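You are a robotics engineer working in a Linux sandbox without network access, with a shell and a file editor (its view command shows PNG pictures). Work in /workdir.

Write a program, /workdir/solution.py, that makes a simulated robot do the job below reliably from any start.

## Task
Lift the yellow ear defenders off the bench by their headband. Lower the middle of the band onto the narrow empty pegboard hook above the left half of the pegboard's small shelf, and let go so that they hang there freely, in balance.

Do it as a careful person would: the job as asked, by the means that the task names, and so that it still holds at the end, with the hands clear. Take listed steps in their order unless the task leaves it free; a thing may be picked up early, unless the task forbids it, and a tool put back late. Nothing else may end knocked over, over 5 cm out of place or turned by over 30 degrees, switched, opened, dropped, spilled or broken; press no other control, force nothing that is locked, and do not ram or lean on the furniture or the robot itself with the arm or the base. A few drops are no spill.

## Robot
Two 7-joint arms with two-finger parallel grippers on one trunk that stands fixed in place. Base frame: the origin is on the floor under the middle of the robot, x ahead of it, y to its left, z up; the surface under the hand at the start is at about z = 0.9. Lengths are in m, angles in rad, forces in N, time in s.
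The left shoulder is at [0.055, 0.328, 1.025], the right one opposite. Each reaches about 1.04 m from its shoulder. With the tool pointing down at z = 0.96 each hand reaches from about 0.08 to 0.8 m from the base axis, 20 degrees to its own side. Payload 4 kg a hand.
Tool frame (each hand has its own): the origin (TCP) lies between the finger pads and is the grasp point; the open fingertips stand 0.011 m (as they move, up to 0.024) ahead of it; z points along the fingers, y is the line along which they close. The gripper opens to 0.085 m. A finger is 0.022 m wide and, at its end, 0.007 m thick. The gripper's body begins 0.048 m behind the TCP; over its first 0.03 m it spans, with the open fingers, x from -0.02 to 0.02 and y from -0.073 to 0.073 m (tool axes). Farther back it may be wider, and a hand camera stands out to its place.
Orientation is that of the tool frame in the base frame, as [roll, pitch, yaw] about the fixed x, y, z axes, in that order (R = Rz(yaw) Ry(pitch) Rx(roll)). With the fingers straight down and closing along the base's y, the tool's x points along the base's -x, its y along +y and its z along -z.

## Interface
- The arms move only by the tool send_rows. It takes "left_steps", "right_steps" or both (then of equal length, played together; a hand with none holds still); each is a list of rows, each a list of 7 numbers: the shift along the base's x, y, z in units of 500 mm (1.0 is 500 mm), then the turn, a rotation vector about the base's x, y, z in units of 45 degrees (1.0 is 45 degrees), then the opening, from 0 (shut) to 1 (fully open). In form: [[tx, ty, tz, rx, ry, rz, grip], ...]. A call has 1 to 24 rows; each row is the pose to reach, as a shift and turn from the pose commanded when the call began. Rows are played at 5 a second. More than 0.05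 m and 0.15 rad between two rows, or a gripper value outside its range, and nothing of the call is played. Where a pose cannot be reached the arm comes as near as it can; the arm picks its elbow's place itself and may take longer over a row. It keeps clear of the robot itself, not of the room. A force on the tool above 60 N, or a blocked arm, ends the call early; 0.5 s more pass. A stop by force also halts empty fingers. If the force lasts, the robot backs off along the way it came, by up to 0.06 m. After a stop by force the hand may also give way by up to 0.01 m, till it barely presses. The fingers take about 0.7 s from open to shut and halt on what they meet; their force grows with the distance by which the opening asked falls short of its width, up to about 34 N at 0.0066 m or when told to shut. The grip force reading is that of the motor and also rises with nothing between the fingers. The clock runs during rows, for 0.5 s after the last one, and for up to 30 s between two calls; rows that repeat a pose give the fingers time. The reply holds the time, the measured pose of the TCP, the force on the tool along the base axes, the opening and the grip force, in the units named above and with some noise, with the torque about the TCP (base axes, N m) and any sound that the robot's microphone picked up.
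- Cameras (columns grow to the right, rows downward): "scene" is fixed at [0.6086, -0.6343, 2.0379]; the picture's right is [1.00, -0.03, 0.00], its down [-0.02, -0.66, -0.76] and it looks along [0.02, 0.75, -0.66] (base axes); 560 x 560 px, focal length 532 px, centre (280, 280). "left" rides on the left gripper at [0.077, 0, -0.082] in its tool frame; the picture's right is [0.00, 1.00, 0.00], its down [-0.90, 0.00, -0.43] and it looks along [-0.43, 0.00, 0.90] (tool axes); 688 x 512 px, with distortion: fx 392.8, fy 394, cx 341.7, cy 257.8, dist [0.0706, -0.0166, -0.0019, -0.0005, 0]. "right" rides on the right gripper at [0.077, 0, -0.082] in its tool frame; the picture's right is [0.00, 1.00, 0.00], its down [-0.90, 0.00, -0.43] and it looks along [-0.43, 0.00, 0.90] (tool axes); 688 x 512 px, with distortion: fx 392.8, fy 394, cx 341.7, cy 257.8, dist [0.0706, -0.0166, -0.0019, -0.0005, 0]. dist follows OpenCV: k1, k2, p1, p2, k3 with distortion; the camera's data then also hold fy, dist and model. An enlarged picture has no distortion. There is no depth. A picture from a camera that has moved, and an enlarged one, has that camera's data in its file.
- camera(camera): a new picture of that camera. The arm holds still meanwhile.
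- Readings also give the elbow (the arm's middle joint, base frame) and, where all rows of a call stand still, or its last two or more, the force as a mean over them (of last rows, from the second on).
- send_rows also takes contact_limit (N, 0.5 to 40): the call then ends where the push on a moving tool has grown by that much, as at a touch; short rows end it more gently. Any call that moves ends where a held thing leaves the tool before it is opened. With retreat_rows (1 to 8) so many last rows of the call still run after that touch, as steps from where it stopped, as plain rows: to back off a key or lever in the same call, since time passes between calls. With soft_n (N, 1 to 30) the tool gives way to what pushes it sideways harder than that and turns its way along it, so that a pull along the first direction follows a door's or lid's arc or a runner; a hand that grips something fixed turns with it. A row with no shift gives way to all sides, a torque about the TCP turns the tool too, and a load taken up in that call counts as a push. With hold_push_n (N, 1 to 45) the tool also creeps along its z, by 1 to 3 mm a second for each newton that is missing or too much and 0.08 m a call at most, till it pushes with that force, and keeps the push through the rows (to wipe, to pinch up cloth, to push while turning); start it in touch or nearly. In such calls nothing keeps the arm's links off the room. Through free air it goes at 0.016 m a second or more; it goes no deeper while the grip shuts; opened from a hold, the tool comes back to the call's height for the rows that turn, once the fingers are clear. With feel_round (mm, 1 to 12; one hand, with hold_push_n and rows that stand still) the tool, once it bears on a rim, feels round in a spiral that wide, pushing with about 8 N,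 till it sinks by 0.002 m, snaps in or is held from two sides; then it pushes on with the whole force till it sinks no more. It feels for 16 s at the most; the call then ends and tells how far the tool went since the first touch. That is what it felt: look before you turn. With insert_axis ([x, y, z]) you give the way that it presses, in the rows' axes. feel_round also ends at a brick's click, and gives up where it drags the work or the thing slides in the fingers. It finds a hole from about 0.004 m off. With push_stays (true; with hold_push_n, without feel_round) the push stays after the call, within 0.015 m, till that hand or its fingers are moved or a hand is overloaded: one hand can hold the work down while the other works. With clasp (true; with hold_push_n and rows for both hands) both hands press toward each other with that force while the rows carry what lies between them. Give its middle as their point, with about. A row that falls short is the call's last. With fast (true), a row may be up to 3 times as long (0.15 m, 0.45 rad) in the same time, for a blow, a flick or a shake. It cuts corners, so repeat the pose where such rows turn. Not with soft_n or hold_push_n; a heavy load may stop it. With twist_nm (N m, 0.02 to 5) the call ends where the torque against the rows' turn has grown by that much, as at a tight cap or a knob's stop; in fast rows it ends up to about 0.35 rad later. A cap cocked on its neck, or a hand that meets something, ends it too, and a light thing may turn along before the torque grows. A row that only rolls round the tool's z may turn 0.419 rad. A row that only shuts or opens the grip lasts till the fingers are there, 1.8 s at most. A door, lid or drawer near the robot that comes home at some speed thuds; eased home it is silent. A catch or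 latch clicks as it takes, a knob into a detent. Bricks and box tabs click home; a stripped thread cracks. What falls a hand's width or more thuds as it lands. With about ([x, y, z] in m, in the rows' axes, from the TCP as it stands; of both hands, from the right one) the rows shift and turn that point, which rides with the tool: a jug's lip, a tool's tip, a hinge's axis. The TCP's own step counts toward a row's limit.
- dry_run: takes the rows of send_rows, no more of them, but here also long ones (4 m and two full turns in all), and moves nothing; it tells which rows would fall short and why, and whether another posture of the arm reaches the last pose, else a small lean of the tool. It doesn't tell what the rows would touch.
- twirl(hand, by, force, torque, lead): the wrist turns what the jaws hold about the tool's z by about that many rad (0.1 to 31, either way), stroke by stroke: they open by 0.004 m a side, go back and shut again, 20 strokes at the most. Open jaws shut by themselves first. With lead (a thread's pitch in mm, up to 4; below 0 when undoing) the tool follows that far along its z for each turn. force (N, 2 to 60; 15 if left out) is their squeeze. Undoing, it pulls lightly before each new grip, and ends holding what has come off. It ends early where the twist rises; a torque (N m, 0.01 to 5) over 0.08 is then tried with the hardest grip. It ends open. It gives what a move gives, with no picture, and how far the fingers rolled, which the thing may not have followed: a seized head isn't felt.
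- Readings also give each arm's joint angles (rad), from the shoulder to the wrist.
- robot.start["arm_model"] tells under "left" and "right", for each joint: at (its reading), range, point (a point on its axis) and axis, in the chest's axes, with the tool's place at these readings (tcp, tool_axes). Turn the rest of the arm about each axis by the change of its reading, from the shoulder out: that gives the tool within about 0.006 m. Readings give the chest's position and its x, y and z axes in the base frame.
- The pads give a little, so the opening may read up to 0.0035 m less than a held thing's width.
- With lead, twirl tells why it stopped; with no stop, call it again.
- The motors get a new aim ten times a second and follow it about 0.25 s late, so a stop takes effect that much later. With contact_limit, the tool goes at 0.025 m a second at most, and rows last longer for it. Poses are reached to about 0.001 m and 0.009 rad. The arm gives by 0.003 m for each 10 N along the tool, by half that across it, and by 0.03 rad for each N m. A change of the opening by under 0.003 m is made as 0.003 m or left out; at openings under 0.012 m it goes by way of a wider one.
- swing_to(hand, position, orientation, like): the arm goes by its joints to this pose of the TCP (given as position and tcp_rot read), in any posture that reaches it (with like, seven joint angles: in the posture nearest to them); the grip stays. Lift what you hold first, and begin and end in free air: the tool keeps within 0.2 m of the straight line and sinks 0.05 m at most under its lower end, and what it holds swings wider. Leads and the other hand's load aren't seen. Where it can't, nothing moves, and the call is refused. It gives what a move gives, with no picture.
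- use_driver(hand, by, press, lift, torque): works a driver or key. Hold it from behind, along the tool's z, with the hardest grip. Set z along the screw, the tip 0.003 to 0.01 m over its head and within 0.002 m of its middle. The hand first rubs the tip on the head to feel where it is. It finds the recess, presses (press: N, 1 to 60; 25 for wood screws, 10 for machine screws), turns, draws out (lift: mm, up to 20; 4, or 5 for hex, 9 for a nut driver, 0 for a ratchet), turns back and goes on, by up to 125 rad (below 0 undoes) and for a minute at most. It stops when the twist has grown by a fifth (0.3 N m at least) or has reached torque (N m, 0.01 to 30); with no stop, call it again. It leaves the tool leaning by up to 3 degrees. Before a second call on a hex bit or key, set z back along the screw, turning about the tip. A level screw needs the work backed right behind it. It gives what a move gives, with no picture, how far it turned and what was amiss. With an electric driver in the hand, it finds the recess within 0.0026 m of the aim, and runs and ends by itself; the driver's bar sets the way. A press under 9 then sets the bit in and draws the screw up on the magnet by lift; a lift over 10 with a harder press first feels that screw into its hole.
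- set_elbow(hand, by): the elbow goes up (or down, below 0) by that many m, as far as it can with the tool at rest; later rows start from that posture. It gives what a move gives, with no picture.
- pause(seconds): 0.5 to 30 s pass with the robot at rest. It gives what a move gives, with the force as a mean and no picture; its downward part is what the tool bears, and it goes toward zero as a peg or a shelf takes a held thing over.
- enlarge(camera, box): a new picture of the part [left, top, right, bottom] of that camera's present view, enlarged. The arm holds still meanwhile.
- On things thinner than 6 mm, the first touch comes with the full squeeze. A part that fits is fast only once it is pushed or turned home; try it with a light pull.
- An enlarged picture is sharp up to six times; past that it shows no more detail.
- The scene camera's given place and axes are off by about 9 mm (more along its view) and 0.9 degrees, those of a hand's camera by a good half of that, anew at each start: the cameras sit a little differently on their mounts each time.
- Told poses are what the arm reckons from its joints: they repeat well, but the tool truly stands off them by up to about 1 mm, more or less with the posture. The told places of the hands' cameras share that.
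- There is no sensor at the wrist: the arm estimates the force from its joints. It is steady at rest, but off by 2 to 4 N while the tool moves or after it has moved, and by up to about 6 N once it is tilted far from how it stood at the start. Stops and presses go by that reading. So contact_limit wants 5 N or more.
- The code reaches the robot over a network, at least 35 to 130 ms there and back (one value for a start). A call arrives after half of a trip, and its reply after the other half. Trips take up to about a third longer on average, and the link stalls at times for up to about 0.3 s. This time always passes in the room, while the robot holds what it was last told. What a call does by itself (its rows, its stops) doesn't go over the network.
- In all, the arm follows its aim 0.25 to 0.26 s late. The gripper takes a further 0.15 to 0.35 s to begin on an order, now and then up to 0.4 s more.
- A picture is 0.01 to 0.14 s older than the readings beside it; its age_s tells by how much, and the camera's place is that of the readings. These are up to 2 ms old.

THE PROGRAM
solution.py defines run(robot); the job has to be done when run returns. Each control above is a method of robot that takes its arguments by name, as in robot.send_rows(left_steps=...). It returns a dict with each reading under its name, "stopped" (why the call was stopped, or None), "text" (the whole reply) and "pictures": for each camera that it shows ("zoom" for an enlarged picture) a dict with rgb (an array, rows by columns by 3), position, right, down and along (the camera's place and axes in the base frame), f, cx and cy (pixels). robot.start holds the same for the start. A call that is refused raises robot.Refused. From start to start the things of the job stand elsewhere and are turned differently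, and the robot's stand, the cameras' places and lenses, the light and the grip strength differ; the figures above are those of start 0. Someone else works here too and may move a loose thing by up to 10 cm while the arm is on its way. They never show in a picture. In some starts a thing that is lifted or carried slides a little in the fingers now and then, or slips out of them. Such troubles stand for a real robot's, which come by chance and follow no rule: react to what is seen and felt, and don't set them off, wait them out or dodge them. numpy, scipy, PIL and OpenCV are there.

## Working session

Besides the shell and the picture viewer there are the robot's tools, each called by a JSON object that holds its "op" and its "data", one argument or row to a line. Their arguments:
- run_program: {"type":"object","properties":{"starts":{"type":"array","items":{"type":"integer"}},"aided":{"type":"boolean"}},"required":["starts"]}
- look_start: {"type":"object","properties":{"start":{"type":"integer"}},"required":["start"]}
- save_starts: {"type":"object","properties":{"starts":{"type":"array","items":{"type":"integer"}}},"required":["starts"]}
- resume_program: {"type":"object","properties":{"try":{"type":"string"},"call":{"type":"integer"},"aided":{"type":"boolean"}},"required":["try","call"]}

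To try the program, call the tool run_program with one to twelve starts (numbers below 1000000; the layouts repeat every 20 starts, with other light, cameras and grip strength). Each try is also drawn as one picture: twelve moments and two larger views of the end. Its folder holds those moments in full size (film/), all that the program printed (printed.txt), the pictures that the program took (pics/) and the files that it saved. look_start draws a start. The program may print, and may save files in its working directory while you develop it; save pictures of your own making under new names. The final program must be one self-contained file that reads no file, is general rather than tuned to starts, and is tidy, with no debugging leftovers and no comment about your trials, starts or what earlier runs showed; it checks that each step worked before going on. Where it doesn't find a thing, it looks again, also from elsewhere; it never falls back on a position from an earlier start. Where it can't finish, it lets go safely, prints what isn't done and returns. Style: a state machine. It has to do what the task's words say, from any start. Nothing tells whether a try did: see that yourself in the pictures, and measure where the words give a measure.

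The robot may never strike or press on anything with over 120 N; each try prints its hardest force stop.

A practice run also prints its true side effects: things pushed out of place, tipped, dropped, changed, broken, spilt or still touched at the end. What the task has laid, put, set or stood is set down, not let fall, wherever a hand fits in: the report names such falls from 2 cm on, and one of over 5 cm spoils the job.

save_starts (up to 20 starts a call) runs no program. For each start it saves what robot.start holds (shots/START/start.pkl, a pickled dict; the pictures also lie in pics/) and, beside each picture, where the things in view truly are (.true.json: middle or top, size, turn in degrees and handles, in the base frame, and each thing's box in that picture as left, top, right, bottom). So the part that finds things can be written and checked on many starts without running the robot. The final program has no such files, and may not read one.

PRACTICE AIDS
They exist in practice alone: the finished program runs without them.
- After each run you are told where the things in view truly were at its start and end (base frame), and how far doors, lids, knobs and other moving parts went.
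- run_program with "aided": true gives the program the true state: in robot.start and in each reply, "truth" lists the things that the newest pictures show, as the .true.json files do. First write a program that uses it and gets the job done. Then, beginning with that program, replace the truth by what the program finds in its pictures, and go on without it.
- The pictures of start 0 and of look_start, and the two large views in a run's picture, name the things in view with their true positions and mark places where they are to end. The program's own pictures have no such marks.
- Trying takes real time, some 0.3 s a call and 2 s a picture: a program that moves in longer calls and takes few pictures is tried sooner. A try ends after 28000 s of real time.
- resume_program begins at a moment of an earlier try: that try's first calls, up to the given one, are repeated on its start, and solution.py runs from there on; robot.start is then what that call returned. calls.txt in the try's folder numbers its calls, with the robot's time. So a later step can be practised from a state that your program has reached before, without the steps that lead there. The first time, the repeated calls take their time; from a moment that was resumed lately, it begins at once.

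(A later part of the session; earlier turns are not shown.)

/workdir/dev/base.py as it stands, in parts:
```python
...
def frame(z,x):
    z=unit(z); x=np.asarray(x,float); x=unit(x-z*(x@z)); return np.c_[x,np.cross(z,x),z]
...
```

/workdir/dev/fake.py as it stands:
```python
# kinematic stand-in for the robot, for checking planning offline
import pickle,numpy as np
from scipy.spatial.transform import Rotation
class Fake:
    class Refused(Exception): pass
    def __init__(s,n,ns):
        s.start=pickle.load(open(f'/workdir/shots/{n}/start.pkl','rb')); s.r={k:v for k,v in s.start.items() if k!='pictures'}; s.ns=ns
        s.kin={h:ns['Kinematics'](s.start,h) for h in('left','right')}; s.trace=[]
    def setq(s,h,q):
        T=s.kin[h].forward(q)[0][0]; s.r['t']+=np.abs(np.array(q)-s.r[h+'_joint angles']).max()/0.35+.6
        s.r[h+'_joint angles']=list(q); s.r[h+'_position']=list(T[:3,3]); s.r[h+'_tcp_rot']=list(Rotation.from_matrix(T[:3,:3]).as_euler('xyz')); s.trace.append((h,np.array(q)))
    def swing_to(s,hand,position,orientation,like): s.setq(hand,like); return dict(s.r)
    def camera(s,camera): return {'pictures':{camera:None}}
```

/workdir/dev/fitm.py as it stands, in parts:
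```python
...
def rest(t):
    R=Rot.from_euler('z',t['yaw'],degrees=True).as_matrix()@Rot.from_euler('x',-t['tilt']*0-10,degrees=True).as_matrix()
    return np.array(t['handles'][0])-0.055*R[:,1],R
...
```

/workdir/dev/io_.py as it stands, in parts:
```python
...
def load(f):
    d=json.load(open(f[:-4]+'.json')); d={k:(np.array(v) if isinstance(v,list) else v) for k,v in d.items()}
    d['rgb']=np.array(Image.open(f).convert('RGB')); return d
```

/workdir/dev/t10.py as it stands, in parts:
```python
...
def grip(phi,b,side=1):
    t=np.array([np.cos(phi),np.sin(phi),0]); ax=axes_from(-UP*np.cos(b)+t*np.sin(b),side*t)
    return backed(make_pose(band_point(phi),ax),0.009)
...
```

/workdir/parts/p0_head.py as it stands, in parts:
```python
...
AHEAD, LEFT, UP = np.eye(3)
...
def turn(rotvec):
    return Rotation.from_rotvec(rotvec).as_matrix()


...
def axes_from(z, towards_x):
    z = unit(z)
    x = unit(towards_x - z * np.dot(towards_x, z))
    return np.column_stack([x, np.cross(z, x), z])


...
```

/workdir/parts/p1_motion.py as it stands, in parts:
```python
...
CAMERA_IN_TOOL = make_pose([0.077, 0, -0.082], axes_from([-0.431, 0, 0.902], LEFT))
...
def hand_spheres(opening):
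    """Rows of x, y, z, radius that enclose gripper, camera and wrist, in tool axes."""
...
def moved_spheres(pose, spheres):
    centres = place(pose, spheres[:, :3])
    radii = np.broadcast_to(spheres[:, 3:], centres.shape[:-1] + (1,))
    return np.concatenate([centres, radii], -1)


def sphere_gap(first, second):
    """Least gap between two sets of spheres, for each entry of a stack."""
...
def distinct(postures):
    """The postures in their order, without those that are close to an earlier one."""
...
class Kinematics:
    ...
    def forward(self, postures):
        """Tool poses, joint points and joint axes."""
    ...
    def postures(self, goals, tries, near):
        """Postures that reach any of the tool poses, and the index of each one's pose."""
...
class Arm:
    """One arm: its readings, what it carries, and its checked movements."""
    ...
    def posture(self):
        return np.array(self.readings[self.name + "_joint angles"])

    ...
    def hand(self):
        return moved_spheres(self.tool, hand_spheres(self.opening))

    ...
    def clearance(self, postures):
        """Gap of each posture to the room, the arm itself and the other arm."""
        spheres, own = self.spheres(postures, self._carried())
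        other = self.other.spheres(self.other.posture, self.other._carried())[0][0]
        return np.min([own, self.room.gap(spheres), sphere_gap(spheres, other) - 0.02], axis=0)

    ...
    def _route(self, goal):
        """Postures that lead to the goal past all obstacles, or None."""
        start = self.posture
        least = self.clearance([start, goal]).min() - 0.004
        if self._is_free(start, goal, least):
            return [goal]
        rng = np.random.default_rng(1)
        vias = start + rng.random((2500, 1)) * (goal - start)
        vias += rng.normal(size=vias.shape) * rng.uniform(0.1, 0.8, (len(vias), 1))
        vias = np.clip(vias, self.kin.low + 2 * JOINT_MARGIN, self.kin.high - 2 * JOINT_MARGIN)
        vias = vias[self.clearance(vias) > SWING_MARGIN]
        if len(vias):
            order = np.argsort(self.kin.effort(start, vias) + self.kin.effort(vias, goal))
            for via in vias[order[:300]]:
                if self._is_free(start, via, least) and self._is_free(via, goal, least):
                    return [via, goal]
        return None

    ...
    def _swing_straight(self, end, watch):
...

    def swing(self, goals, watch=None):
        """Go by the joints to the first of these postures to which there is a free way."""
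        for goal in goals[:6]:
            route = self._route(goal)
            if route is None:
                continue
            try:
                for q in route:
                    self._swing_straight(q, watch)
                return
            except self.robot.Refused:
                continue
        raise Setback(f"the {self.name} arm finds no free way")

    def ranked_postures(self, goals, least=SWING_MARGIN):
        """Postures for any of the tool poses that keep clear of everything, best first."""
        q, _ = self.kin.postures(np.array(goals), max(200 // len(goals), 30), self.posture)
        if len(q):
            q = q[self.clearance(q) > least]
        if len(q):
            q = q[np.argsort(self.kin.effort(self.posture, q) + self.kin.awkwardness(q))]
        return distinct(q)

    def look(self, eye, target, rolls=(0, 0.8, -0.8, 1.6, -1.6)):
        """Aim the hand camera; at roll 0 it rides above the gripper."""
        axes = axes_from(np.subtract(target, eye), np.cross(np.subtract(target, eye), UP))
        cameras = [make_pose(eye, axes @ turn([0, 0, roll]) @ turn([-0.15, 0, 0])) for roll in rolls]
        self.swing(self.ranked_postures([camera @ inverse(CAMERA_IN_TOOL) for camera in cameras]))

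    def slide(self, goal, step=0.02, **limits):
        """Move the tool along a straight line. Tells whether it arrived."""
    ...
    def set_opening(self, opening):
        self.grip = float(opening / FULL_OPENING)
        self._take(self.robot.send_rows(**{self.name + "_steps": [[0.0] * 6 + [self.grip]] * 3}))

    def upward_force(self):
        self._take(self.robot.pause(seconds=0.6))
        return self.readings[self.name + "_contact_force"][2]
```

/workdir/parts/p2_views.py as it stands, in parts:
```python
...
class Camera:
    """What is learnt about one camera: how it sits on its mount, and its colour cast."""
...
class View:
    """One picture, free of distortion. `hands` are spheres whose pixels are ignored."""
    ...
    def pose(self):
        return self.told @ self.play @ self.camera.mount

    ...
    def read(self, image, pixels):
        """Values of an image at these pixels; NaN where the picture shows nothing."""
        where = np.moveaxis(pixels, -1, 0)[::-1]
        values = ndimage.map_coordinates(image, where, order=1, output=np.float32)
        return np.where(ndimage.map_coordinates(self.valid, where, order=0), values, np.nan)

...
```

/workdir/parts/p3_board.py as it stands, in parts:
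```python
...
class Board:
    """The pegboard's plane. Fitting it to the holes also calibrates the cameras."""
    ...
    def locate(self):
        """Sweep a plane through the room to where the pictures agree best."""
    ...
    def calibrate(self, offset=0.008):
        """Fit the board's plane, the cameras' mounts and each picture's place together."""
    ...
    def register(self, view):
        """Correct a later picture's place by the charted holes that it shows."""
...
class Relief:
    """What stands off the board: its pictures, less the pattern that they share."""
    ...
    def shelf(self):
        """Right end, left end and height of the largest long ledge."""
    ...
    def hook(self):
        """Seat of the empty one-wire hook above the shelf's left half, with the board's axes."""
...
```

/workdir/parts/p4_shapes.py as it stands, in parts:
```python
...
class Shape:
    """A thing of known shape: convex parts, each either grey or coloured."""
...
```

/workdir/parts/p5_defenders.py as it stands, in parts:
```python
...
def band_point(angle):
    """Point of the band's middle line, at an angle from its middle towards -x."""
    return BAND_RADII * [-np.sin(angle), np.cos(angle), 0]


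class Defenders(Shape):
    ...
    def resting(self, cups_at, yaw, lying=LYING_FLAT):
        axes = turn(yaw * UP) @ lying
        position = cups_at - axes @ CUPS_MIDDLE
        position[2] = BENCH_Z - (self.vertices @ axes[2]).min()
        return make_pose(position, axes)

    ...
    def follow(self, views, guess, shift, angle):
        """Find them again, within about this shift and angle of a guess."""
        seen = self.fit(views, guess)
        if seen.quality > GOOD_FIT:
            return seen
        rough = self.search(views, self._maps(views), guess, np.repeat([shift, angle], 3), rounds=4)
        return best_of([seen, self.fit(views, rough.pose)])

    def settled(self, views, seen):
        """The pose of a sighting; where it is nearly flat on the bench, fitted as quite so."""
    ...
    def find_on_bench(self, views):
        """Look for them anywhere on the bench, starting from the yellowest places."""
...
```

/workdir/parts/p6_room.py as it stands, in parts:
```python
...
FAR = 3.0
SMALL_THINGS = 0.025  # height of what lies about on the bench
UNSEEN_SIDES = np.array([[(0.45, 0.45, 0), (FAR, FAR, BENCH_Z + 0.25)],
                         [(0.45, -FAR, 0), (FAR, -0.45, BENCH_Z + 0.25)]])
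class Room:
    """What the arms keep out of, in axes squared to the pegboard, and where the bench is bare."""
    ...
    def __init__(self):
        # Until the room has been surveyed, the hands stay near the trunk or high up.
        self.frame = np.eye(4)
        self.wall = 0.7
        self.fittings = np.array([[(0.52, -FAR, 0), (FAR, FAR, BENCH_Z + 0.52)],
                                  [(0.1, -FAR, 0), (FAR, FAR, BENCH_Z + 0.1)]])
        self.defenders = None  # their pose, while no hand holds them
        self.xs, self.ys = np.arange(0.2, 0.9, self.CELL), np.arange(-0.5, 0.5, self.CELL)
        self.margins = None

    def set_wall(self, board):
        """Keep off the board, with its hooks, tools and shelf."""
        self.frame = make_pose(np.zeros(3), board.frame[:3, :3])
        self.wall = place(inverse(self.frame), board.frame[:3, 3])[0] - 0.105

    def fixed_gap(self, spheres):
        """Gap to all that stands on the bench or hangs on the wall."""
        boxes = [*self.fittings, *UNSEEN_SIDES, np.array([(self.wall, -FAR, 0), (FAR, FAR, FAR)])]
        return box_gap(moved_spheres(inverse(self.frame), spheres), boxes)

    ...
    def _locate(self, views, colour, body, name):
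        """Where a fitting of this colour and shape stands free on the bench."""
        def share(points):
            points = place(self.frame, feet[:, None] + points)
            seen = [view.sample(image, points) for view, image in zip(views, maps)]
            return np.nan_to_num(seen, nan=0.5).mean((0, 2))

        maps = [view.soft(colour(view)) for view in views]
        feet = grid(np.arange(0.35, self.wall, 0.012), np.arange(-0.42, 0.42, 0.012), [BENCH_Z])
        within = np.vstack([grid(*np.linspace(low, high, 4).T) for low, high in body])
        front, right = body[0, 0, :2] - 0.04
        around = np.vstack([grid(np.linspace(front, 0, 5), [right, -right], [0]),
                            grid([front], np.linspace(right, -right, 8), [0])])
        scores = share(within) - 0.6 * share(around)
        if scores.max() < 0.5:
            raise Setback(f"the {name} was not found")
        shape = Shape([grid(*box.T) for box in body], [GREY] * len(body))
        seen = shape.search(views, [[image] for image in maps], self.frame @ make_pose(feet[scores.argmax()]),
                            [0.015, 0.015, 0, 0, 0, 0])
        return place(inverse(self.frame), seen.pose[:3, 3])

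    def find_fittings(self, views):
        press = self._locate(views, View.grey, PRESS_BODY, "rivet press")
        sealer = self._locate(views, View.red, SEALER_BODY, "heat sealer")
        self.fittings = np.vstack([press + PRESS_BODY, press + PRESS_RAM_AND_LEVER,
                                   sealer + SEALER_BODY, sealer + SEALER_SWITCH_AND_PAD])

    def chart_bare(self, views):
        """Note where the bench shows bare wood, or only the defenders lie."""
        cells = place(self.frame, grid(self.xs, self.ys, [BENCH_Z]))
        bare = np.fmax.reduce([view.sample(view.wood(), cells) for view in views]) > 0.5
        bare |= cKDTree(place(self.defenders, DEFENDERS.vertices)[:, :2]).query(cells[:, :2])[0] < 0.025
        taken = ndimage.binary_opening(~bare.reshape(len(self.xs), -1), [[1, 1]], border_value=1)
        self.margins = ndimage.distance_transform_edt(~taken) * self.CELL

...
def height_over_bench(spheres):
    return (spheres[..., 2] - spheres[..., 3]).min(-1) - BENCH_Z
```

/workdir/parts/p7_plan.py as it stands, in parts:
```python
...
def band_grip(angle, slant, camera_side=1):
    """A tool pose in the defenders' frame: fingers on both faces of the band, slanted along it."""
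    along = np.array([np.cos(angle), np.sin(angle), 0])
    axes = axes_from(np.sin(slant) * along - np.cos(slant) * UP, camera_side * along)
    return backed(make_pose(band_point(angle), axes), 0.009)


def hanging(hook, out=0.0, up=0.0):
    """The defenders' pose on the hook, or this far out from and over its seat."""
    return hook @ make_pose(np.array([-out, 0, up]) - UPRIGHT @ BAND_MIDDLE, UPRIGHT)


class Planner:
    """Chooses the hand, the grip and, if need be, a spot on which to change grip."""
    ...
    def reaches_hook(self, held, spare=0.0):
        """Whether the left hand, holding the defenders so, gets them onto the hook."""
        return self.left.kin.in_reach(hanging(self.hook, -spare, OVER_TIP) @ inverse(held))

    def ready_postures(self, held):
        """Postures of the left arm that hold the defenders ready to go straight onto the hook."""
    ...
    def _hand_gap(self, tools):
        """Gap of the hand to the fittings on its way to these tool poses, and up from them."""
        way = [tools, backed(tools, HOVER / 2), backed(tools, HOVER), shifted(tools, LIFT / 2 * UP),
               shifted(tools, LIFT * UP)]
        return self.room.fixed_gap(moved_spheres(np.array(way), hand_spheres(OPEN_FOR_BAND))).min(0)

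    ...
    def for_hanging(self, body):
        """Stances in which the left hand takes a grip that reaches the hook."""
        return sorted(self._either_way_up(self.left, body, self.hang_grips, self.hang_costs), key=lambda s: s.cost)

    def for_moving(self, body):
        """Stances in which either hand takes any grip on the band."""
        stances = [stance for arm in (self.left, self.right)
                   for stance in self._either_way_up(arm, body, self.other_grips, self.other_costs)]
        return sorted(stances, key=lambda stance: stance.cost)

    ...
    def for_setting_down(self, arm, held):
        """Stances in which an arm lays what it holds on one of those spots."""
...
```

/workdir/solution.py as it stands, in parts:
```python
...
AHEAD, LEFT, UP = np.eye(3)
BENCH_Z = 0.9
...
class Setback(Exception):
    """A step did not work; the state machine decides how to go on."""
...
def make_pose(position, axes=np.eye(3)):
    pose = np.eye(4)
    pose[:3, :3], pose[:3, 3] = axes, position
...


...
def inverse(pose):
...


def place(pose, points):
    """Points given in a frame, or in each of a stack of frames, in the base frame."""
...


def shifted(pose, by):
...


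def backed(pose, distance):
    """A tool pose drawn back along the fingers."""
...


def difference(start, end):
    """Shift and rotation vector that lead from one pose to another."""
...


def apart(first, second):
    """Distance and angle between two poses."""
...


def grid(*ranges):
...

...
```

```bash
cd /workdir; cat > parts/p8_job.py <<'E'
# ------------------------------------------------------------------ the job

# Viewpoints: arm, the camera's place, the point that it looks at, and the rolls that will do.
BELOW, SIDEWAYS = (np.pi, 2.8, -2.8), (1.57, -1.57, 1.2, -1.2)
BOARD_VIEWS = [("left", (0.33, 0.30, 1.48), (0.9, 0.10, 1.55), BELOW),
               ("left", (0.33, 0.12, 1.55), (0.9, -0.08, 1.62), BELOW),
               ("left", (0.36, 0.25, 1.66), (0.9, 0.05, 1.52), SIDEWAYS),
               ("right", (0.33, -0.30, 1.48), (0.9, -0.10, 1.55), BELOW),
               ("right", (0.36, -0.20, 1.66), (0.9, 0.00, 1.52), SIDEWAYS)]
BENCH_VIEWS = [("left", (0.30, 0.14, 1.42), (0.52, 0.04, BENCH_Z), BELOW),
               ("right", (0.32, -0.22, 1.40), (0.52, -0.08, BENCH_Z), BELOW)]
HOOK_VIEWS = [("left", (-0.22, 0.15, 0.0)), ("left", (-0.22, -0.05, 0.05)), ("right", (-0.24, -0.25, -0.03))]
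WATCH_PLACES = [(-0.33, -0.24, -0.08), (-0.30, -0.30, -0.05), (-0.38, -0.28, -0.12), (-0.26, -0.36, -0.08)]
ELSEWHERE = np.array([(0, 0, 0), (-0.04, 0.07, 0.05), (0.02, -0.07, 0.08), (-0.07, 0, -0.03)])

HELD_OPENINGS = 0.003, 0.02
TOUCH = 10  # N
MOST_SETBACKS = 10


class Job:
    """A state machine. Each state returns the next one, or raises Setback."""

    def __init__(self, robot):
        self.robot = robot
        self.readings = {key: value for key, value in robot.start.items() if key != "pictures"}
        self.room = Room()
        self.arms = {name: Arm(robot, name, self.readings, self.room) for name in ("left", "right")}
        self.left, self.right = self.arms.values()
        self.left.other, self.right.other = self.right, self.left
        self.cameras = {name: Camera(name) for name in self.arms}
        self.board = self.hook = self.planner = None
        self.stance = None  # the grip that is being taken or held
        self.to_hang = False  # whether that grip is for the hook, or only to move them
        self.held = None  # the defenders' pose in the tool frame, while they are held
        self.at_hook = False
        self.visits, self.setbacks = Counter(), Counter()

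    def run(self):
        state = self.survey_board
        while state:
            self.visits[state.__name__] += 1
            try:
                state = state()
            except (Setback, self.robot.Refused) as trouble:
                print(f"{state.__name__}: {trouble}")
                self.setbacks[state.__name__] += 1
                state = self._after_setback(state)

    def _after_setback(self, state):
        if state == self.give_up:
            return None
        if sum(self.setbacks.values()) >= MOST_SETBACKS:
            return self.give_up
        if state == self.survey_hook:
            return self.survey_board
        return state if state in (self.survey_board, self.survey_bench) else self.recover

    # ---- helpers

    @property
    def arm(self):
        return self.stance.arm

    def _view(self, arm):
        picture = self.robot.camera(camera=arm.name)["pictures"][arm.name]
        return View(self.cameras[arm.name], picture, np.vstack([self.left.hand(), self.right.hand()]))

    def _views_from(self, viewpoints, attempt):
        """Pictures from those viewpoints that can be reached; each attempt looks from elsewhere."""
        views = []
        for name, eye, target, rolls in viewpoints:
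            for k in range(attempt, attempt + len(ELSEWHERE)):
                if self.arms[name].look(eye + ELSEWHERE[k % len(ELSEWHERE)], target, rolls):
                    views.append(self._view(self.arms[name]))
                    break
        if len(views) < 2:
            raise Setback("too few viewpoints can be reached")
        return views

    def _hook_views(self):
        views = [self._view(arm) for arm in (self.right, self.left)]
        for view in views:
            self.board.register(view)
        return views

    def _hold(self, pose):
        self.held = inverse(self.arm.aim) @ pose
        self.arm.load = moved_spheres(self.held, DEFENDERS.spheres)
        self.room.defenders = None

    def _forget_load(self):
        self.held, self.arm.load = None, np.empty((0, 4))

    def _still_holding(self):
        return self.held is not None and HELD_OPENINGS[0] < self.arm.opening < HELD_OPENINGS[1]

    def _check_hold(self):
        if not self._still_holding():
            raise Setback("the defenders are not in the hand")

    def _measure_held(self, views):
        """See how they sit in the fingers now."""
        self._check_hold()
        seen = DEFENDERS.follow(views, self.arm.aim @ self.held, 0.01, 0.15)
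        if seen.quality > FAIR_FIT:
            self._hold(seen.pose)
        return seen.quality > FAIR_FIT

    def _measure_at_hook(self):
        if not self._measure_held(self._hook_views()):
            raise Setback("the defenders cannot be made out in the hand")
        return self.arm.aim @ self.held

    def _move_held(self, pose, **limits):
        arrived = self.arm.slide(pose @ inverse(self.held), **limits)
        self._check_hold()
        if not arrived:
            raise Setback(f"the defenders did not get to their place ({self.readings['stopped']})")

    def _let_go(self, back):
        """Open the fingers and draw them off the band."""
        if self.held is not None:
            self.room.defenders = self.arm.aim @ self.held
            self._forget_load()
        self.arm.set_opening(OPEN_FOR_BAND)
        if not self.arm.slide(backed(self.arm.aim, back), step=0.012):
            raise Setback("the hand did not come free")

    def _close_on_band(self, body):
        self.arm.set_opening(0)
        self._hold(body)
        self._check_hold()

    def _seat_error(self, body):
        """From the hook's seat to the band's middle: towards the board, to the left, up."""
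        return place(inverse(self.hook) @ body, BAND_MIDDLE)

    # ---- states: looking

    def survey_board(self):
        self.board = Board()
        for view in self._views_from(BOARD_VIEWS, self.visits["survey_board"] - 1):
            self.board.add(view)
        self.board.locate()
        self.room.set_wall(self.board)
        self.hook = Relief(self.board).hook()
        return self.survey_hook

    def survey_hook(self):
        rough = self.hook[:3, 3]
        viewpoints = [(name, place(self.hook, eye), rough, (0, 0.8, -0.8)) for name, eye in HOOK_VIEWS]
        for view in self._views_from(viewpoints, 0):
            self.board.add(view)
        self.board.calibrate()
        self.room.set_wall(self.board)
        self.hook = Relief(self.board).hook()
        if np.linalg.norm(self.hook[:3, 3] - rough) > 0.015:
            raise Setback("the near pictures do not confirm the hook")
        self.planner = Planner(self.room, self.left, self.right, self.hook)
        return self.survey_bench

    def survey_bench(self):
        first_time = self.room.margins is None
        views = self._views_from(BENCH_VIEWS, self.setbacks["survey_bench"] + self.setbacks["choose_grip"])
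        if first_time:
            self.room.find_fittings(views)
        seen = DEFENDERS.find_on_bench(views)
        if seen.quality < FAIR_FIT:
            raise Setback("the yellow ear defenders were not found on the bench")
        self.room.defenders = DEFENDERS.settled(views, seen)
        if first_time:
            self.room.chart_bare(views)
        return self.choose_grip

    # ---- states: at the bench

    def choose_grip(self):
        stances = self.planner.for_hanging(self.room.defenders)
        self.to_hang = bool(stances)
        if not stances:
            stances = [stance for stance in self.planner.for_moving(self.room.defenders)[:40]]
        if not stances:
            raise Setback("no hand can get at the headband")
        arm = stances[0].arm
        arm.other.go_home()
        arm.set_opening(OPEN_FOR_BAND)
        stances = [stance for stance in stances if stance.arm is arm]
        self.stance = stances[arm.swing([stance.hovering for stance in stances])]
        return self.reach_for_band

    def reach_for_band(self):
        """Look once more, since they may have been moved, and put the fingers astride the band."""
        views = [self._view(self.arm)]
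        seen = DEFENDERS.follow(views, self.stance.body, 0.02, 0.2)
        if seen.quality < FAIR_FIT:
            raise Setback("the defenders are no longer where they lay")
        body = self.room.defenders = DEFENDERS.settled(views, seen)
        shift, angle = apart(body, self.stance.body)
        if shift > 0.012 or angle > 0.15:
            if self.visits["choose_grip"] > MOST_SETBACKS:
                raise Setback("the defenders do not stay in place")
            return self.choose_grip
        tool = body @ self.stance.grip
        if not (self.arm.slide(backed(tool, 0.06)) and self.arm.slide(tool, contact_limit=TOUCH)):
            raise Setback("the fingers did not get round the band")
        return self.grasp

    def grasp(self):
        body = self.room.defenders
        seen = DEFENDERS.fit([self._view(self.arm)], body)
        in_fingers = place(inverse(self.arm.tool) @ seen.pose, self.stance.grip[:3, 3])
        if seen.quality < FAIR_FIT or np.linalg.norm(in_fingers) > 0.009:
            raise Setback("the band is not between the fingers")
        self._close_on_band(body)
        return self.lift

    def lift(self):
        self._move_held(shifted(self.arm.aim @ self.held, LIFT * UP), step=0.012)
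        self._measure_held([self._view(self.arm)])
        return self.carry if self.to_hang and self.planner.reaches_hook(self.held) else self.set_down

    def set_down(self):
        """Lay them on a bare spot, turned so that the left hand can take the grip for the hook."""
        stances = self.planner.for_setting_down(self.arm, self.held)
        if not stances:
            raise Setback("there is no spot to lay the defenders on")
        body = stances[self.arm.swing([stance.lifted for stance in stances], self._check_hold)].body
        self._measure_held([self._view(self.arm)])
        self._move_held(shifted(body, 0.025 * UP), step=0.012)
        self.arm.slide(shifted(body, -0.003 * UP) @ inverse(self.held), contact_limit=6)
        self._check_hold()
        if height_over_bench(moved_spheres(self.arm.tool, self.arm.load)) > 0.012:
            raise Setback("the defenders did not come down to the bench")
        self._let_go(HOVER)
        self.room.defenders = body
        return self.choose_grip

    # ---- states: at the hook

    def carry(self):
        self.left.swing(self.planner.ready_postures(self.held), self._check_hold)
        return self.line_up

    def line_up(self):
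        """Set the right camera to watch, and bring the band square in front of the hook."""
        attempt = self.setbacks["line_up"]
        places = WATCH_PLACES[attempt % len(WATCH_PLACES):] + WATCH_PLACES
        target = place(self.hook, [-0.05, 0, -0.06])
        if not any(self.right.look(place(self.hook, eye), target, (0, 0.4, -0.4)) for eye in places):
            raise Setback("the right camera cannot get a view of the hook")
        self._measure_at_hook()
        if not self.planner.reaches_hook(self.held):
            return self.set_down
        self._move_held(hanging(self.hook, READY, OVER_TIP))
        self.at_hook = True
        self._move_held(hanging(self.hook, IN_FRONT, OVER_TIP), step=0.012)
        return self.pass_tip

    def pass_tip(self):
        self._measure_at_hook()
        self._move_held(hanging(self.hook, IN_FRONT, OVER_TIP))
        self._move_held(hanging(self.hook, 0, OVER_TIP), contact_limit=TOUCH)
        return self.lower

    def lower(self):
        """Lower the band's middle until the hook takes up weight."""
        self._measure_at_hook()
        self._move_held(hanging(self.hook, 0, 0.008), contact_limit=TOUCH)
        unloaded = None
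        for height in np.arange(0.006, -0.0045, -0.001):
            self._move_held(hanging(self.hook, 0, height))
            force = self.arm.upward_force()
            unloaded = force if unloaded is None else min(unloaded, force)
            if force - unloaded > 2.5:
                break
        else:
            raise Setback("the hook did not take up the weight")
        error = self._seat_error(self._measure_at_hook())
        if (np.abs(error) < [0.005, 0.003, 0.007]).all():
            return self.release
        if self.visits["lower"] > MOST_SETBACKS:
            raise Setback("the band's middle does not come onto the hook")
        self._move_held(shifted(self.arm.aim @ self.held, 0.008 * UP))
        return self.lower

    def release(self):
        self._let_go(0.12)
        return self.inspect

    def inspect(self):
        """See that they hang by the band's middle, upright and at rest."""
        self.left.wait(3)
        seen = DEFENDERS.follow(self._hook_views(), hanging(self.hook), 0.012, 0.2)
        error = self._seat_error(seen.pose)
        if seen.quality < FAIR_FIT or np.linalg.norm(error) > 0.06:
            self.at_hook = False
            raise Setback("the defenders do not hang on the hook")
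        self.room.defenders = seen.pose
        lean = np.arccos(seen.pose[2, 1])
        if abs(error[0]) < 0.012 and abs(error[1]) < 0.006 and lean < 0.14:
            print(f"Done: the defenders hang on the hook, {1000 * abs(error[1]):.1f} mm off the band's middle.")
            return None
        if self.visits["retake"] >= 2:
            print("Not done: the defenders hang on the hook, but not in balance.")
            return None
        return self.retake

    def retake(self):
        """Take the hanging band again and lift it off the wire."""
        body = self.room.defenders
        tool = body @ self.planner.hang_grips[self.planner.hang_costs.argmin()]
        if not (self.left.slide(backed(tool, 0.06)) and self.left.slide(tool, contact_limit=TOUCH)):
            raise Setback("the fingers did not get round the hanging band")
        self._close_on_band(body)
        self._move_held(shifted(body, 0.01 * UP), contact_limit=TOUCH)
        return self.lower

    # ---- states: trouble

    def _leave_hook(self):
        """Take the held defenders up over the hook's tip, and out."""
        body = self.arm.aim @ self.held
        error = self._seat_error(body)
        body = shifted(body, (OVER_TIP - error[2]) * UP)
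        self._move_held(body, contact_limit=2 * TOUCH)
        self._move_held(shifted(body, -(READY + error[0]) * self.hook[:3, 0]), contact_limit=2 * TOUCH)
        self.at_hook = False

    def recover(self):
        """Get the hand into free air, and go on from where the defenders are."""
        if self.stance is None:
            return self.survey_bench
        self.arm.wait(1)
        if self._still_holding():
            if self.at_hook:
                self._leave_hook()
            elif height_over_bench(moved_spheres(self.arm.tool, self.arm.load)) < LIFT / 2:
                self._move_held(shifted(self.arm.aim @ self.held, LIFT / 2 * UP), contact_limit=2 * TOUCH)
            return self.carry if self.to_hang and self.setbacks["carry"] < 2 else self.set_down
        self._forget_load()
        if self.at_hook:
            self._let_go(0.1 if self._seat_error(self.arm.tool)[0] > -0.1 else 0)
            return self.inspect
        self._let_go(np.clip(BENCH_Z + 0.13 - self.arm.tool[2, 3], 0, HOVER))
        return self.survey_bench

    def give_up(self):
        print("Not done: the ear defenders are not hanging on the hook.")
        if self.stance and self._still_holding():
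            if self.at_hook:
                self._leave_hook()
            self.set_down()
        return None


def run(robot):
    Job(robot).run()
E
python - <<'E'
p=open('/workdir/parts/p1_motion.py').read()
a=p.index("    def swing(self"); b=p.index("    def ranked_postures")
p=p[:a]+'''    def _try_swing(self, goals, watch=None):
        tried = []
        for index, goal in enumerate(goals):
            if len(tried) == 8:
                break
            if len(distinct(tried + [goal])) == len(tried):
                continue
            tried.append(goal)
            route = self._route(goal)
            try:
                for q in route:
                    self._swing_straight(q, watch)
            except self.robot.Refused:
                continue
            if route:
                return index
        return None

    def swing(self, goals, watch=None):
        """Go by the joints to the first of these postures to which there is a way; give its index."""
        index = self._try_swing(goals, watch)
        if index is None:
            raise Setback(f"the {self.name} arm finds no free way")
        return index

    def go_home(self):
        home = self.kin.forward(self.home)[0]
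        if apart(self.tool, home[0])[0] > 0.02:
            self.swing([self.home] + self.ranked_postures(home))

'''+p[b:]
p=p.replace('''past all obstacles, or None."""''','''past all obstacles; none if there is no such way."""''').replace('''                    return [via, goal]
        return None''','''                    return [via, goal]
        return []''')
p=p.replace('''    def look(self, eye, target, rolls=(0, 0.8, -0.8, 1.6, -1.6)):
        """Aim the hand camera; at roll 0 it rides above the gripper."""''','''    def look(self, eye, target, rolls):
        """Aim the hand camera, if there is a way; at roll 0 it rides above the gripper."""''')
p=p.replace('''        self.swing(self.ranked_postures([camera @ inverse(CAMERA_IN_TOOL) for camera in cameras]))''','''        return self._try_swing(self.ranked_postures(cameras @ inverse(CAMERA_IN_TOOL))) is not None''')
p=p.replace('''    def upward_force(self):
        self._take(self.robot.pause(seconds=0.6))
''','''    def wait(self, seconds):
        self._take(self.robot.pause(seconds=seconds))

    def upward_force(self):
        self.wait(0.6)
''')
open('/workdir/parts/p1_motion.py','w').write(p)
E
cat > dev/wrap.py <<'E'


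# ---- development wrapper
import pickle, time
LOG = []
_view0 = Job._view
def _view(self, arm):
    r = self.robot.camera(camera=arm.name); picture = r["pictures"][arm.name]
    hands = np.vstack([self.left.hand(), self.right.hand()])
    v = View(self.cameras[arm.name], picture, hands); v.k = len(LOG)
    LOG.append(dict(kind='view', state=self.now, name=arm.name, pic=picture, hands=hands, view=v, truth=r.get('truth')))
    return v
Job._view = _view
_fit0 = Shape.fit
def _fit(self, views, guess, *a):
    s = _fit0(self, views, guess, *a)
    LOG.append(dict(kind='fit', views=[v.k for v in views], guess=guess, pose=s.pose, q=s.quality))
    d = difference(guess, s.pose)
    say('   fit', [v.k for v in views], 'q%.2f' % s.quality, (d[0] * 1000).round(1), np.degrees(d[1]).round(1))
    return s
Shape.fit = _fit
SAID = []
def say(*a): SAID.append(' '.join(str(x) for x in a))
_uf = Arm.upward_force
def _uf2(self):
    f = _uf(self); say('   Fz', f, self.tool[2, 3]); return f
Arm.upward_force = _uf2
_take0 = Arm._take
def _take(self, reply):
    extra = [l for l in reply['text'].split('\n') if any(w in l.lower() for w in ('sound', 'heard', 'thud', 'short', 'slip'))]
    if reply['stopped'] or extra: say('   !!', reply['stopped'], extra)
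    LOG.append(dict(kind='move', t=reply['t'], name=self.name, q=reply[self.name + '_joint angles'], o=reply[self.name + '_opening'], F=reply[self.name + '_contact_force']))
    return _take0(self, reply)
Arm._take = _take
def _wrap(name):
    f = getattr(Job, name)
    def g(self):
        self.now = name; c = time.process_time()
        try:
            return f(self)
        except Exception as e:
            say('   EXC', repr(e)); raise
        finally:
            say(name, 't=%.0f' % self.readings['t'], 'cpu %.1f' % (time.process_time() - c),
                (self.arm.name, self.to_hang, round(self.arm.opening, 4), self.arm.posture.round(1).tolist()) if self.stance else '',
                self.hook[:3, 3].round(4) if name == 'survey_hook' else '',
                (self._seat_error(self.room.defenders) * 1000).round(1) if name == 'inspect' and self.room.defenders is not None else '')
    g.__name__ = name; setattr(Job, name, g)
for _n in 'survey_board survey_hook survey_bench choose_grip reach_for_band grasp lift set_down carry line_up pass_tip lower release inspect retake recover give_up'.split():
    _wrap(_n)
def run(robot):
    job = Job(robot)
    try:
        job.run()
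    finally:
        for e in LOG:
            if 'view' in e:
                v = e.pop('view'); e['play'] = v.play; e['mount'] = v.camera.mount; e['cast'] = v.camera.cast
        pickle.dump((LOG, dict(hook=job.hook, fittings=job.room.fittings, margins=job.room.margins, chart=job.board.chart, frame=job.board.frame)), open('log.pkl', 'wb'))
        open('said.txt', 'w').write('\n'.join(SAID) + '\n')
E
cat > dev/build.sh <<'E'
#!/bin/bash
cd /workdir
if [ "$1" = final ]; then cat parts/p*.py > solution.py; else cat parts/p*.py dev/wrap.py > solution.py; fi
python -m py_compile solution.py && wc -l solution.py
E
chmod +x dev/build.sh; dev/build.sh
cd dev; cat > t11.py <<'E'
from ns import *
from fake import Fake
import sys
def setup(n):
    f=Fake(n,globals()); J=Job(f); tr=json.load(open(glob.glob(f'/workdir/shots/{n}/pics/*scene.true.json')[0]))
    dy=0.05 if n in(6,8,15) else 0
    J.hook=make_pose([0.828,0.064+dy,1.603]); J.room.wall=0.773
    p=np.array([0.555,0.162+dy,0.9]); s=np.array([0.631,-0.223+dy,0.9])
    J.room.fittings=np.vstack([p+PRESS_BODY,p+PRESS_RAM_AND_LEVER,s+SEALER_BODY,s+SEALER_SWITCH_AND_PAD])
    c=grid(J.room.xs,J.room.ys); taken=((c[:,0]>.39)&(c[:,0]<.44)&(c[:,1]>-0.03+dy)&(c[:,1]<.2))|(c[:,1]<-.15+dy)|(c[:,0]<.27)
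    J.room.margins=ndimage.distance_transform_edt(~taken.reshape(len(J.room.xs),-1))*.005
    J.planner=Planner(J.room,J.left,J.right,J.hook)
    return f,J,tr
def lying(h,yaw):
    P=DEFENDERS.resting(np.zeros(3),np.radians(yaw)); P[:2,3]+=(np.array(h)-place(P,band_point(0)))[:2]; return P
def gname(g):
    p=backed(g,-0.009)[:3,3]; a=np.arctan2(-p[0]/.0539,p[1]/.0556); t=np.array([np.cos(a),np.sin(a),0]); return int(round(np.degrees(a))),int(round(np.degrees(np.arcsin(g[:3,2]@t)))),int(np.sign(g[:3,0]@t))
def play(f,J,body):
    J.room.defenders=body; out=[]
    for name,eye,at,rolls in BENCH_VIEWS: assert J.arms[name].look(eye,at,rolls)
    for k in range(3):
        t=time.time(); t0=f.r['t']; J.choose_grip(); s=J.stance; a=s.arm
        out.append(f'{a.name[0]}{gname(s.grip)} c{s.cost:.1f} gap{J.planner._hand_gap(s.body@s.grip):.3f} cpu{time.time()-t:.1f} t{f.r["t"]-t0:.0f}')
        f.setq(a.name,s.lifted); f.r[a.name+'_opening']=0.012; a._take(dict(f.r)); a.aim=a.tool; J._hold(shifted(s.body,LIFT*UP)); t=time.time(); t0=f.r['t']
        if J.to_hang:
            J.carry(); out.append(f'carry cpu{time.time()-t:.1f} t{f.r["t"]-t0:.0f} {a.posture.round(1)}')
            out.append(str([J.right.look(place(J.hook,e),place(J.hook,[-.05,0,-.06]),(0,.4,-.4)) for e in WATCH_PLACES[:1]])); break
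        st=J.planner.for_setting_down(a,J.held); d=st[a.swing([x.lifted for x in st])]
        out.append(f'put {place(d.body,CUPS_MIDDLE/2)[:2].round(2)} {np.degrees(np.arctan2(d.body[1,0],d.body[0,0])):.0f} cpu{time.time()-t:.1f} t{f.r["t"]-t0:.0f}')
        f.setq(a.name,d.hovering); f.r[a.name+'_opening']=0.036; a._take(dict(f.r)); a.aim=a.tool; J._forget_load(); J.room.defenders=d.body
    return out
if __name__=='__main__':
  for n in range(20):
    f,J,tr=setup(n)
    T=[t for t in (tr if isinstance(tr,list) else tr['things']) if 'handles' in t and 'ear' in t['name']]
    if not T: print(n,'hidden'); continue
    try: print(n,T[0]['yaw'],' | '.join(play(f,J,lying(T[0]['handles'][0],T[0]['yaw']))))
    except Setback as e: print(n,'FAIL',e)
E
cat >> fake.py <<'E'
    def send_rows(s,**k):
        for h in('left','right'):
            if h+'_steps' in k: s.r[h+'_opening']=k[h+'_steps'][-1][6]*0.085
        return dict(s.r)
E
python t11.py
```

```text
1592 solution.pyTraceback (most recent call last):
  File "/workdir/dev/t11.py", line 37, in <module>
    try: print(n,T[0]['yaw'],' | '.join(play(f,J,lying(T[0]['handles'][0],T[0]['yaw']))))
                                        ~~~~^^^^^^^^^^^^^^^^^^^^^^^^^^^^^^^^^^^^^^^^^^^
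  File "/workdir/dev/t11.py", line 20, in play
    for name,eye,at,rolls in BENCH_VIEWS: assert J.arms[name].look(eye,at,rolls)
                                                 ~~~~~~~~~~~~~~~~~^^^^^^^^^^^^^^
AssertionError
```

```bash
cd /workdir/dev; wc -l ../parts/*; cat > t12.py <<'E'
from t11 import *
f,J,tr=setup(0)
for name,eye,at,rolls in BENCH_VIEWS:
    a=J.arms[name]
    axes = axes_from(np.subtract(at, eye), np.cross(np.subtract(at, eye), UP))
    for roll in (0,.8,1.57,2.4,2.8,np.pi,-2.8,-2.4,-1.57,-.8):
        T=make_pose(eye, axes @ turn([0, 0, roll]) @ turn([-0.15, 0, 0]))@inverse(CAMERA_IN_TOOL)
        q,_=a.kin.postures(T[None],60,a.posture)
        print(name,roll,T[:3,3].round(2),T[:3,2].round(2),len(q),a.clearance(q).max().round(3) if len(q) else '')
E
python t12.py
```

```text
  107 ../parts/p0_head.py
  297 ../parts/p1_motion.py
  128 ../parts/p2_views.py
  199 ../parts/p3_board.py
  126 ../parts/p4_shapes.py
   99 ../parts/p5_defenders.py
   98 ../parts/p6_room.py
  120 ../parts/p7_plan.py
  358 ../parts/p8_job.py
 1532 totalTraceback (most recent call last):
  File "/workdir/dev/t12.py", line 9, in <module>
    print(name,roll,T[:3,3].round(2),T[:3,2].round(2),len(q),a.clearance(q).max().round(3) if len(q) else '')
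                                                             ~~~~~~~~~~~^^^
  File "/workdir/parts/p1_motion.py", line 175, in clearance
    return np.min([own, self.room.gap(spheres), sphere_gap(spheres, other) - 0.02], axis=0)
                        ~~~~~~~~~~~~~^^^^^^^^^
  File "/workdir/parts/p6_room.py", line 49, in gap
    gap = np.minimum(self.fixed_gap(spheres), height_over_bench(spheres) - SMALL_THINGS)
                     ~~~~~~~~~~~~~~^^^^^^^^^
  File "/workdir/parts/p6_room.py", line 45, in fixed_gap
    return box_gap(moved_spheres(inverse(self.frame), spheres), boxes)
                   ~~~~~~~~~~~~~^^^^^^^^^^^^^^^^^^^^^^^^^^^^^^
  File "/workdir/parts/p1_motion.py", line 24, in moved_spheres
    centres = place(pose, spheres[:, :3])
  File "/workdir/parts/p0_head.py", line 63, in place
    return points @ np.swapaxes(pose[..., :3, :3], -1, -2) + pose[..., None, :3, 3]
           ~~~~~~~^~~~~~~~~~~~~~~~~~~~~~~~~~~~~~~~~~~~~~~~
ValueError: matmul: Input operand 1 has a mismatch in its core dimension 0, with gufunc signature (n?,k),(k,m?)->(n?,m?) (size 3 is different from 4)
```

```bash
cd /workdir/dev; sed -i 's/centres = place(pose, spheres\[:, :3\])/centres = place(pose, spheres[..., :3])/; s/np.broadcast_to(spheres\[:, 3:\]/np.broadcast_to(spheres[..., 3:]/' ../parts/p1_motion.py; python t12.py
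```

```text
left 0 [0.3  0.14 1.31] [ 0.61 -0.28 -0.74] 31 0.166
left 0.8 [0.32 0.17 1.31] [ 0.45 -0.43 -0.78] 25 0.169
left 1.57 [0.36 0.17 1.33] [ 0.25 -0.43 -0.87] 24 0.174
left 2.4 [0.38 0.14 1.34] [ 0.11 -0.27 -0.96] 0 
left 2.8 [0.38 0.12 1.35] [ 0.1  -0.15 -0.98] 0 
left 3.141592653589793 [0.38 0.1  1.35] [ 0.13 -0.06 -0.99] 0 
left -2.8 [0.37 0.09 1.35] [ 0.18  0.03 -0.98] 0 
left -2.4 [0.36 0.08 1.34] [ 0.27  0.09 -0.96] 0 
left -1.57 [0.32 0.08 1.33] [ 0.49  0.1  -0.87] 19 0.141
left -0.8 [0.3  0.1  1.31] [ 0.62 -0.05 -0.78] 25 0.168
right 0 [ 0.32 -0.22  1.29] [ 0.56  0.39 -0.73] 29 0.161
right 0.8 [ 0.31 -0.18  1.29] [ 0.61  0.17 -0.77] 30 0.165
right 1.57 [ 0.33 -0.15  1.31] [ 0.51  0.   -0.86] 24 0.176
right 2.4 [ 0.36 -0.15  1.33] [ 0.3  -0.03 -0.95] 0 
right 2.8 [ 0.38 -0.16  1.33] [ 0.2   0.02 -0.98] 0 
right 3.141592653589793 [ 0.39 -0.17  1.33] [ 0.13  0.09 -0.99] 0 
right -2.8 [ 0.4  -0.18  1.33] [ 0.09  0.18 -0.98] 0 
right -2.4 [ 0.4  -0.2   1.33] [ 0.07  0.29 -0.95] 0 
right -1.57 [ 0.38 -0.24  1.31] [ 0.18  0.48 -0.86] 29 0.178
right -0.8 [ 0.35 -0.24  1.29] [ 0.37  0.52 -0.77] 26 0.173
```

```bash
cd /workdir/dev; python - <<'E'
p=open('/workdir/parts/p8_job.py').read()
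p=p.replace("BELOW, SIDEWAYS = (np.pi, 2.8, -2.8), (1.57, -1.57, 1.2, -1.2)","ABOVE, BELOW, SIDEWAYS = (0, 0.4, -0.4), (np.pi, 2.8, -2.8), (1.57, -1.57, 1.2, -1.2)")
p=p.replace('''(0.52, 0.04, BENCH_Z), BELOW)''','''(0.60, 0.04, BENCH_Z), ABOVE)''').replace('''(0.52, -0.08, BENCH_Z), BELOW)''','''(0.60, -0.06, BENCH_Z), ABOVE)''')
p=p.replace("target, (0, 0.4, -0.4))","target, ABOVE)")
open('/workdir/parts/p8_job.py','w').write(p)
E
time python t11.py
```

```text
0 102.0 r(0, 0, -1) c-1.2 gap0.054 cpu0.5 t15 | put [ 0.56 -0.04] 60 cpu0.9 t5 | l(55, 15, 1) c3.9 gap0.098 cpu0.1 t15 | carry cpu0.0 t11 [-1.9 -0.3 -1.9  1.1 -0.3  0.2  0.6] | [True]
1 80.0 r(0, 0, -1) c-0.7 gap0.049 cpu0.5 t15 | put [ 0.56 -0.04] 60 cpu0.5 t4 | l(55, 15, 1) c3.9 gap0.098 cpu0.1 t15 | carry cpu0.1 t11 [-1.9 -0.3 -1.9  1.1 -0.3  0.2  0.6] | [True]
2 -139.0 r(-75, -30, -1) c6.4 gap0.016 cpu0.2 t15 | put [ 0.52 -0.06] 0 cpu0.5 t9 | l(55, 15, 1) c2.6 gap0.043 cpu0.2 t20 | carry cpu0.0 t7 [-1.9 -0.3 -1.9  1.1 -0.3  0.2  0.6] | [True]
3 55.0 l(55, 15, 1) c4.7 gap0.066 cpu0.1 t17 | carry cpu0.3 t9 [ 1.1  0.1  0.7  1.1  1.   0.3 -0.4] | [True]
4 -135.0 r(-75, -30, -1) c6.5 gap0.014 cpu0.2 t15 | put [ 0.52 -0.06] 0 cpu0.5 t9 | l(55, 15, 1) c2.6 gap0.043 cpu0.2 t20 | carry cpu0.0 t7 [-1.9 -0.3 -1.9  1.1 -0.3  0.2  0.6] | [True]
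5 FAIL no hand can get at the headband
6 179.0 r(-75, 0, -1) c3.5 gap0.012 cpu0.3 t15 | put [ 0.58 -0.  ] 90 cpu1.0 t16 | l(45, 15, 1) c5.4 gap0.044 cpu0.2 t22 | carry cpu0.0 t9 [-0.5  0.2 -1.2  1.1  1.4  0.5 -0.2] | [True]
7 4.0 l(55, 15, 1) c2.4 gap0.038 cpu0.2 t14 | carry cpu0.3 t5 [ 0.7  0.1  0.3  1.1  1.2  0.3 -0.5] | [True]
8 -49.0 r(-75, -30, -1) c5.6 gap0.053 cpu0.2 t17 | put [0.52 0.  ] 0 cpu0.5 t3 | l(70, 10, 1) c2.4 gap0.042 cpu0.2 t19 | carry cpu0.4 t7 [-0.3  0.2 -1.   1.1  1.5  0.6 -0.8] | [True]
9 -99.0 l(65, 25, 1) c4.5 gap0.041 cpu0.2 t17 | carry cpu0.3 t7 [ 0.6  0.1  0.2  1.3 -0.7 -0.4  1.2] | [True]
10 106.0 r(0, 0, -1) c-1.2 gap0.068 cpu0.5 t15 | put [ 0.56 -0.04] 60 cpu0.9 t5 | l(55, 15, 1) c3.9 gap0.098 cpu0.1 t15 | carry cpu0.0 t11 [-1.9 -0.3 -1.9  1.1 -0.3  0.2  0.6] | [True]
11 -84.0 l(55, 15, 1) c2.8 gap0.048 cpu0.2 t17 | carry cpu0.3 t5 [ 1.2  0.2  0.9  1.1  0.9  0.2 -0.3] | [True]
12 172.0 r(-30, -15, -1) c3.4 gap0.015 cpu0.3 t15 | put [ 0.54 -0.04] -90 cpu0.6 t7 | l(65, 15, 1) c4.6 gap0.035 cpu2.9 t21 | carry cpu0.4 t5 [ 0.6  0.1  0.   1.2  1.5  0.4 -1. ] | [True]
13 85.0 r(0, 0, -1) c-1.0 gap0.077 cpu0.8 t16 | put [ 0.56 -0.04] 60 cpu1.0 t5 | l(55, 15, 1) c3.9 gap0.098 cpu0.1 t15 | carry cpu0.0 t11 [-1.9 -0.3 -1.9  1.1 -0.3  0.2  0.6] | [True]
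14 176.0 r(-60, -15, -1) c2.9 gap0.035 cpu0.3 t15 | put [ 0.52 -0.06] 0 cpu0.8 t11 | l(55, 15, 1) c2.6 gap0.043 cpu0.2 t20 | carry cpu0.0 t7 [-1.9 -0.3 -1.9  1.1 -0.3  0.2  0.6] | [True]
15 79.0 l(60, 10, 1) c4.4 gap0.074 cpu0.2 t17 | carry cpu0.4 t10 [ 1.3  0.1  1.1  1.1  0.5  0.3 -0.1] | [True]
16 118.0 r(0, 0, -1) c-1.2 gap0.058 cpu0.5 t15 | put [ 0.56 -0.04] 60 cpu0.8 t5 | l(55, 15, 1) c3.9 gap0.098 cpu0.1 t15 | carry cpu0.1 t11 [-1.9 -0.3 -1.9  1.1 -0.3  0.2  0.6] | [True]
17 -116.0 l(65, 20, 1) c3.9 gap0.042 cpu0.1 t18 | carry cpu0.3 t6 [ 1.5  0.3  1.5  1.3 -0.1 -0.1  0.3] | [True]
18 -86.0 l(60, 20, 1) c3.7 gap0.040 cpu0.1 t17 | carry cpu0.3 t6 [ 1.5  0.2  1.4  1.3  0.1 -0.   0.2] | [True]
19 33.0 l(55, 15, 1) c3.1 gap0.046 cpu0.2 t16 | carry cpu0.3 t7 [ 1.1  0.2  0.7  1.1  1.   0.3 -0.4] | [True]
real	0m30.638s
user	0m29.017s
sys	0m1.768s
```

```bash
cd /workdir; python - <<'E'
p=open('/workdir/parts/p6_room.py').read()
p=p.replace('''        boxes = [*self.fittings, *UNSEEN_SIDES, np.array([(self.wall, -FAR, 0), (FAR, FAR, FAR)])]
''','''        boxes = np.vstack([self.fittings, UNSEEN_SIDES, ALONG_THE_WALL + self.wall * AHEAD])
''')
p=p.replace('''UNSEEN_SIDES =''','''# From the board's plane: tools at the back of the bench, sockets and plugs, shelf and hooks.
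ALONG_THE_WALL = np.array([[(-0.105, -FAR, 0), (FAR, FAR, BENCH_Z + 0.095)],
                           [(-0.06, -FAR, 0), (FAR, FAR, FAR)],
                           [(-0.105, -FAR, BENCH_Z + 0.44), (FAR, FAR, FAR)]])
UNSEEN_SIDES =''')
p=p.replace("self.wall = 0.7\n","self.wall = 0.8\n").replace("board.frame[:3, 3])[0] - 0.105","board.frame[:3, 3])[0]").replace("np.arange(0.35, self.wall, 0.012)","np.arange(0.35, self.wall - 0.1, 0.012)")
p=p.replace('''        """Keep off the board, with its hooks, tools and shelf."""\n''','')
open('/workdir/parts/p6_room.py','w').write(p)
E
cd dev; sed -i 's/J.room.wall=0.773/J.room.wall=0.878/' t11.py; cat > t12.py <<'E'
from t11 import *
for n in (5,2,6):
  f,J,tr=setup(n); T=[t for t in (tr if isinstance(tr,list) else tr['things']) if 'handles' in t and 'ear' in t['name']][0]; body=lying(T['handles'][0],T['yaw']); print(n,T['handles'])
  rows=[]
  for phi in range(-100,101,10):
   for b in range(-45,46,5):
    for side in (1,-1):
        tool=body@band_grip(np.radians(phi),np.radians(b),side); H=moved_spheres(tool,hand_spheres(.036))
        g=J.planner._hand_gap(tool); c=sphere_gap(H,moved_spheres(body,DEFENDERS.cup_spheres)); h=height_over_bench(H)
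        r=[np.linalg.norm(backed(tool,.31+d)[:3,3]-a.kin.points[1]) for a in(J.left,J.right) for d in(0,.1)]
        if c>0 and min(r[0],r[2])<0.728: rows.append((g,phi,b,side,c,h,*r))
  rows.sort(reverse=True)
  for r in rows[:9]: print('  ',np.round(r,3))
E
python t12.py
```

```text
5 [[0.686, 0.085, 0.917]]
   [  0.035 100.     15.     -1.      0.009   0.012   0.694   0.738   0.699   0.734]
   [  0.034 100.     20.     -1.      0.005   0.012   0.705   0.751   0.684   0.715]
   [  0.033 100.     10.     -1.      0.012   0.013   0.683   0.725   0.714   0.754]
   [  0.033 100.     25.     -1.      0.002   0.012   0.716   0.764   0.669   0.696]
   [ 0.023 90.    10.    -1.     0.016  0.012  0.671  0.711  0.713  0.75 ]
   [ 0.022 90.    15.    -1.     0.012  0.011  0.678  0.718  0.694  0.726]
   [  0.022 100.     25.      1.      0.002   0.012   0.716   0.764   0.669   0.696]
   [ 0.021 90.    20.    -1.     0.009  0.011  0.684  0.727  0.674  0.702]
   [ 0.02  90.    25.    -1.     0.005  0.011  0.691  0.735  0.655  0.677]
2 [[0.695, -0.102, 0.917]]
   [   0.051 -100.     -25.       1.       0.002    0.012    0.659    0.676    0.646    0.687]
   [   0.048 -100.     -20.       1.       0.005    0.012    0.684    0.708    0.649    0.691]
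   [  0.046 100.     25.      1.      0.002   0.012   0.677   0.689   0.702   0.727]
   [  0.042 100.     20.     -1.      0.005   0.012   0.704   0.724   0.713   0.74 ]
   [   0.04  -100.     -15.       1.       0.009    0.012    0.709    0.74     0.652    0.694]
   [  0.04  -90.    -30.     -1.      0.001   0.01    0.632   0.639   0.618   0.651]
   [   0.04  -100.     -25.      -1.       0.002    0.012    0.659    0.676    0.646    0.687]
   [  0.038 100.     15.     -1.      0.009   0.012   0.731   0.758   0.723   0.754]
   [  0.037 100.     20.      1.      0.005   0.012   0.704   0.724   0.713   0.74 ]
6 [[0.6, -0.068, 0.917]]
   [  0.071 -70.    -25.      1.      0.014   0.006   0.571   0.591   0.619   0.662]
   [  0.071 -80.    -20.      1.      0.013   0.009   0.599   0.629   0.633   0.678]
   [  0.069 -90.    -15.      1.      0.012   0.011   0.624   0.661   0.639   0.685]
   [   0.068 -100.     -20.      -1.       0.005    0.012    0.623    0.662    0.674    0.725]
   [   0.068 -100.     -10.       1.       0.012    0.013    0.642    0.686    0.638    0.682]
   [  0.066 -90.    -25.     -1.      0.005   0.011   0.595   0.626   0.668   0.72 ]
   [  0.065 -70.    -35.     -1.      0.006   0.006   0.528   0.536   0.634   0.679]
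   [   0.064 -100.     -15.       1.       0.009    0.012    0.632    0.674    0.656    0.704]
   [  0.064 -80.    -30.     -1.      0.005   0.008   0.563   0.584   0.655   0.705]
```

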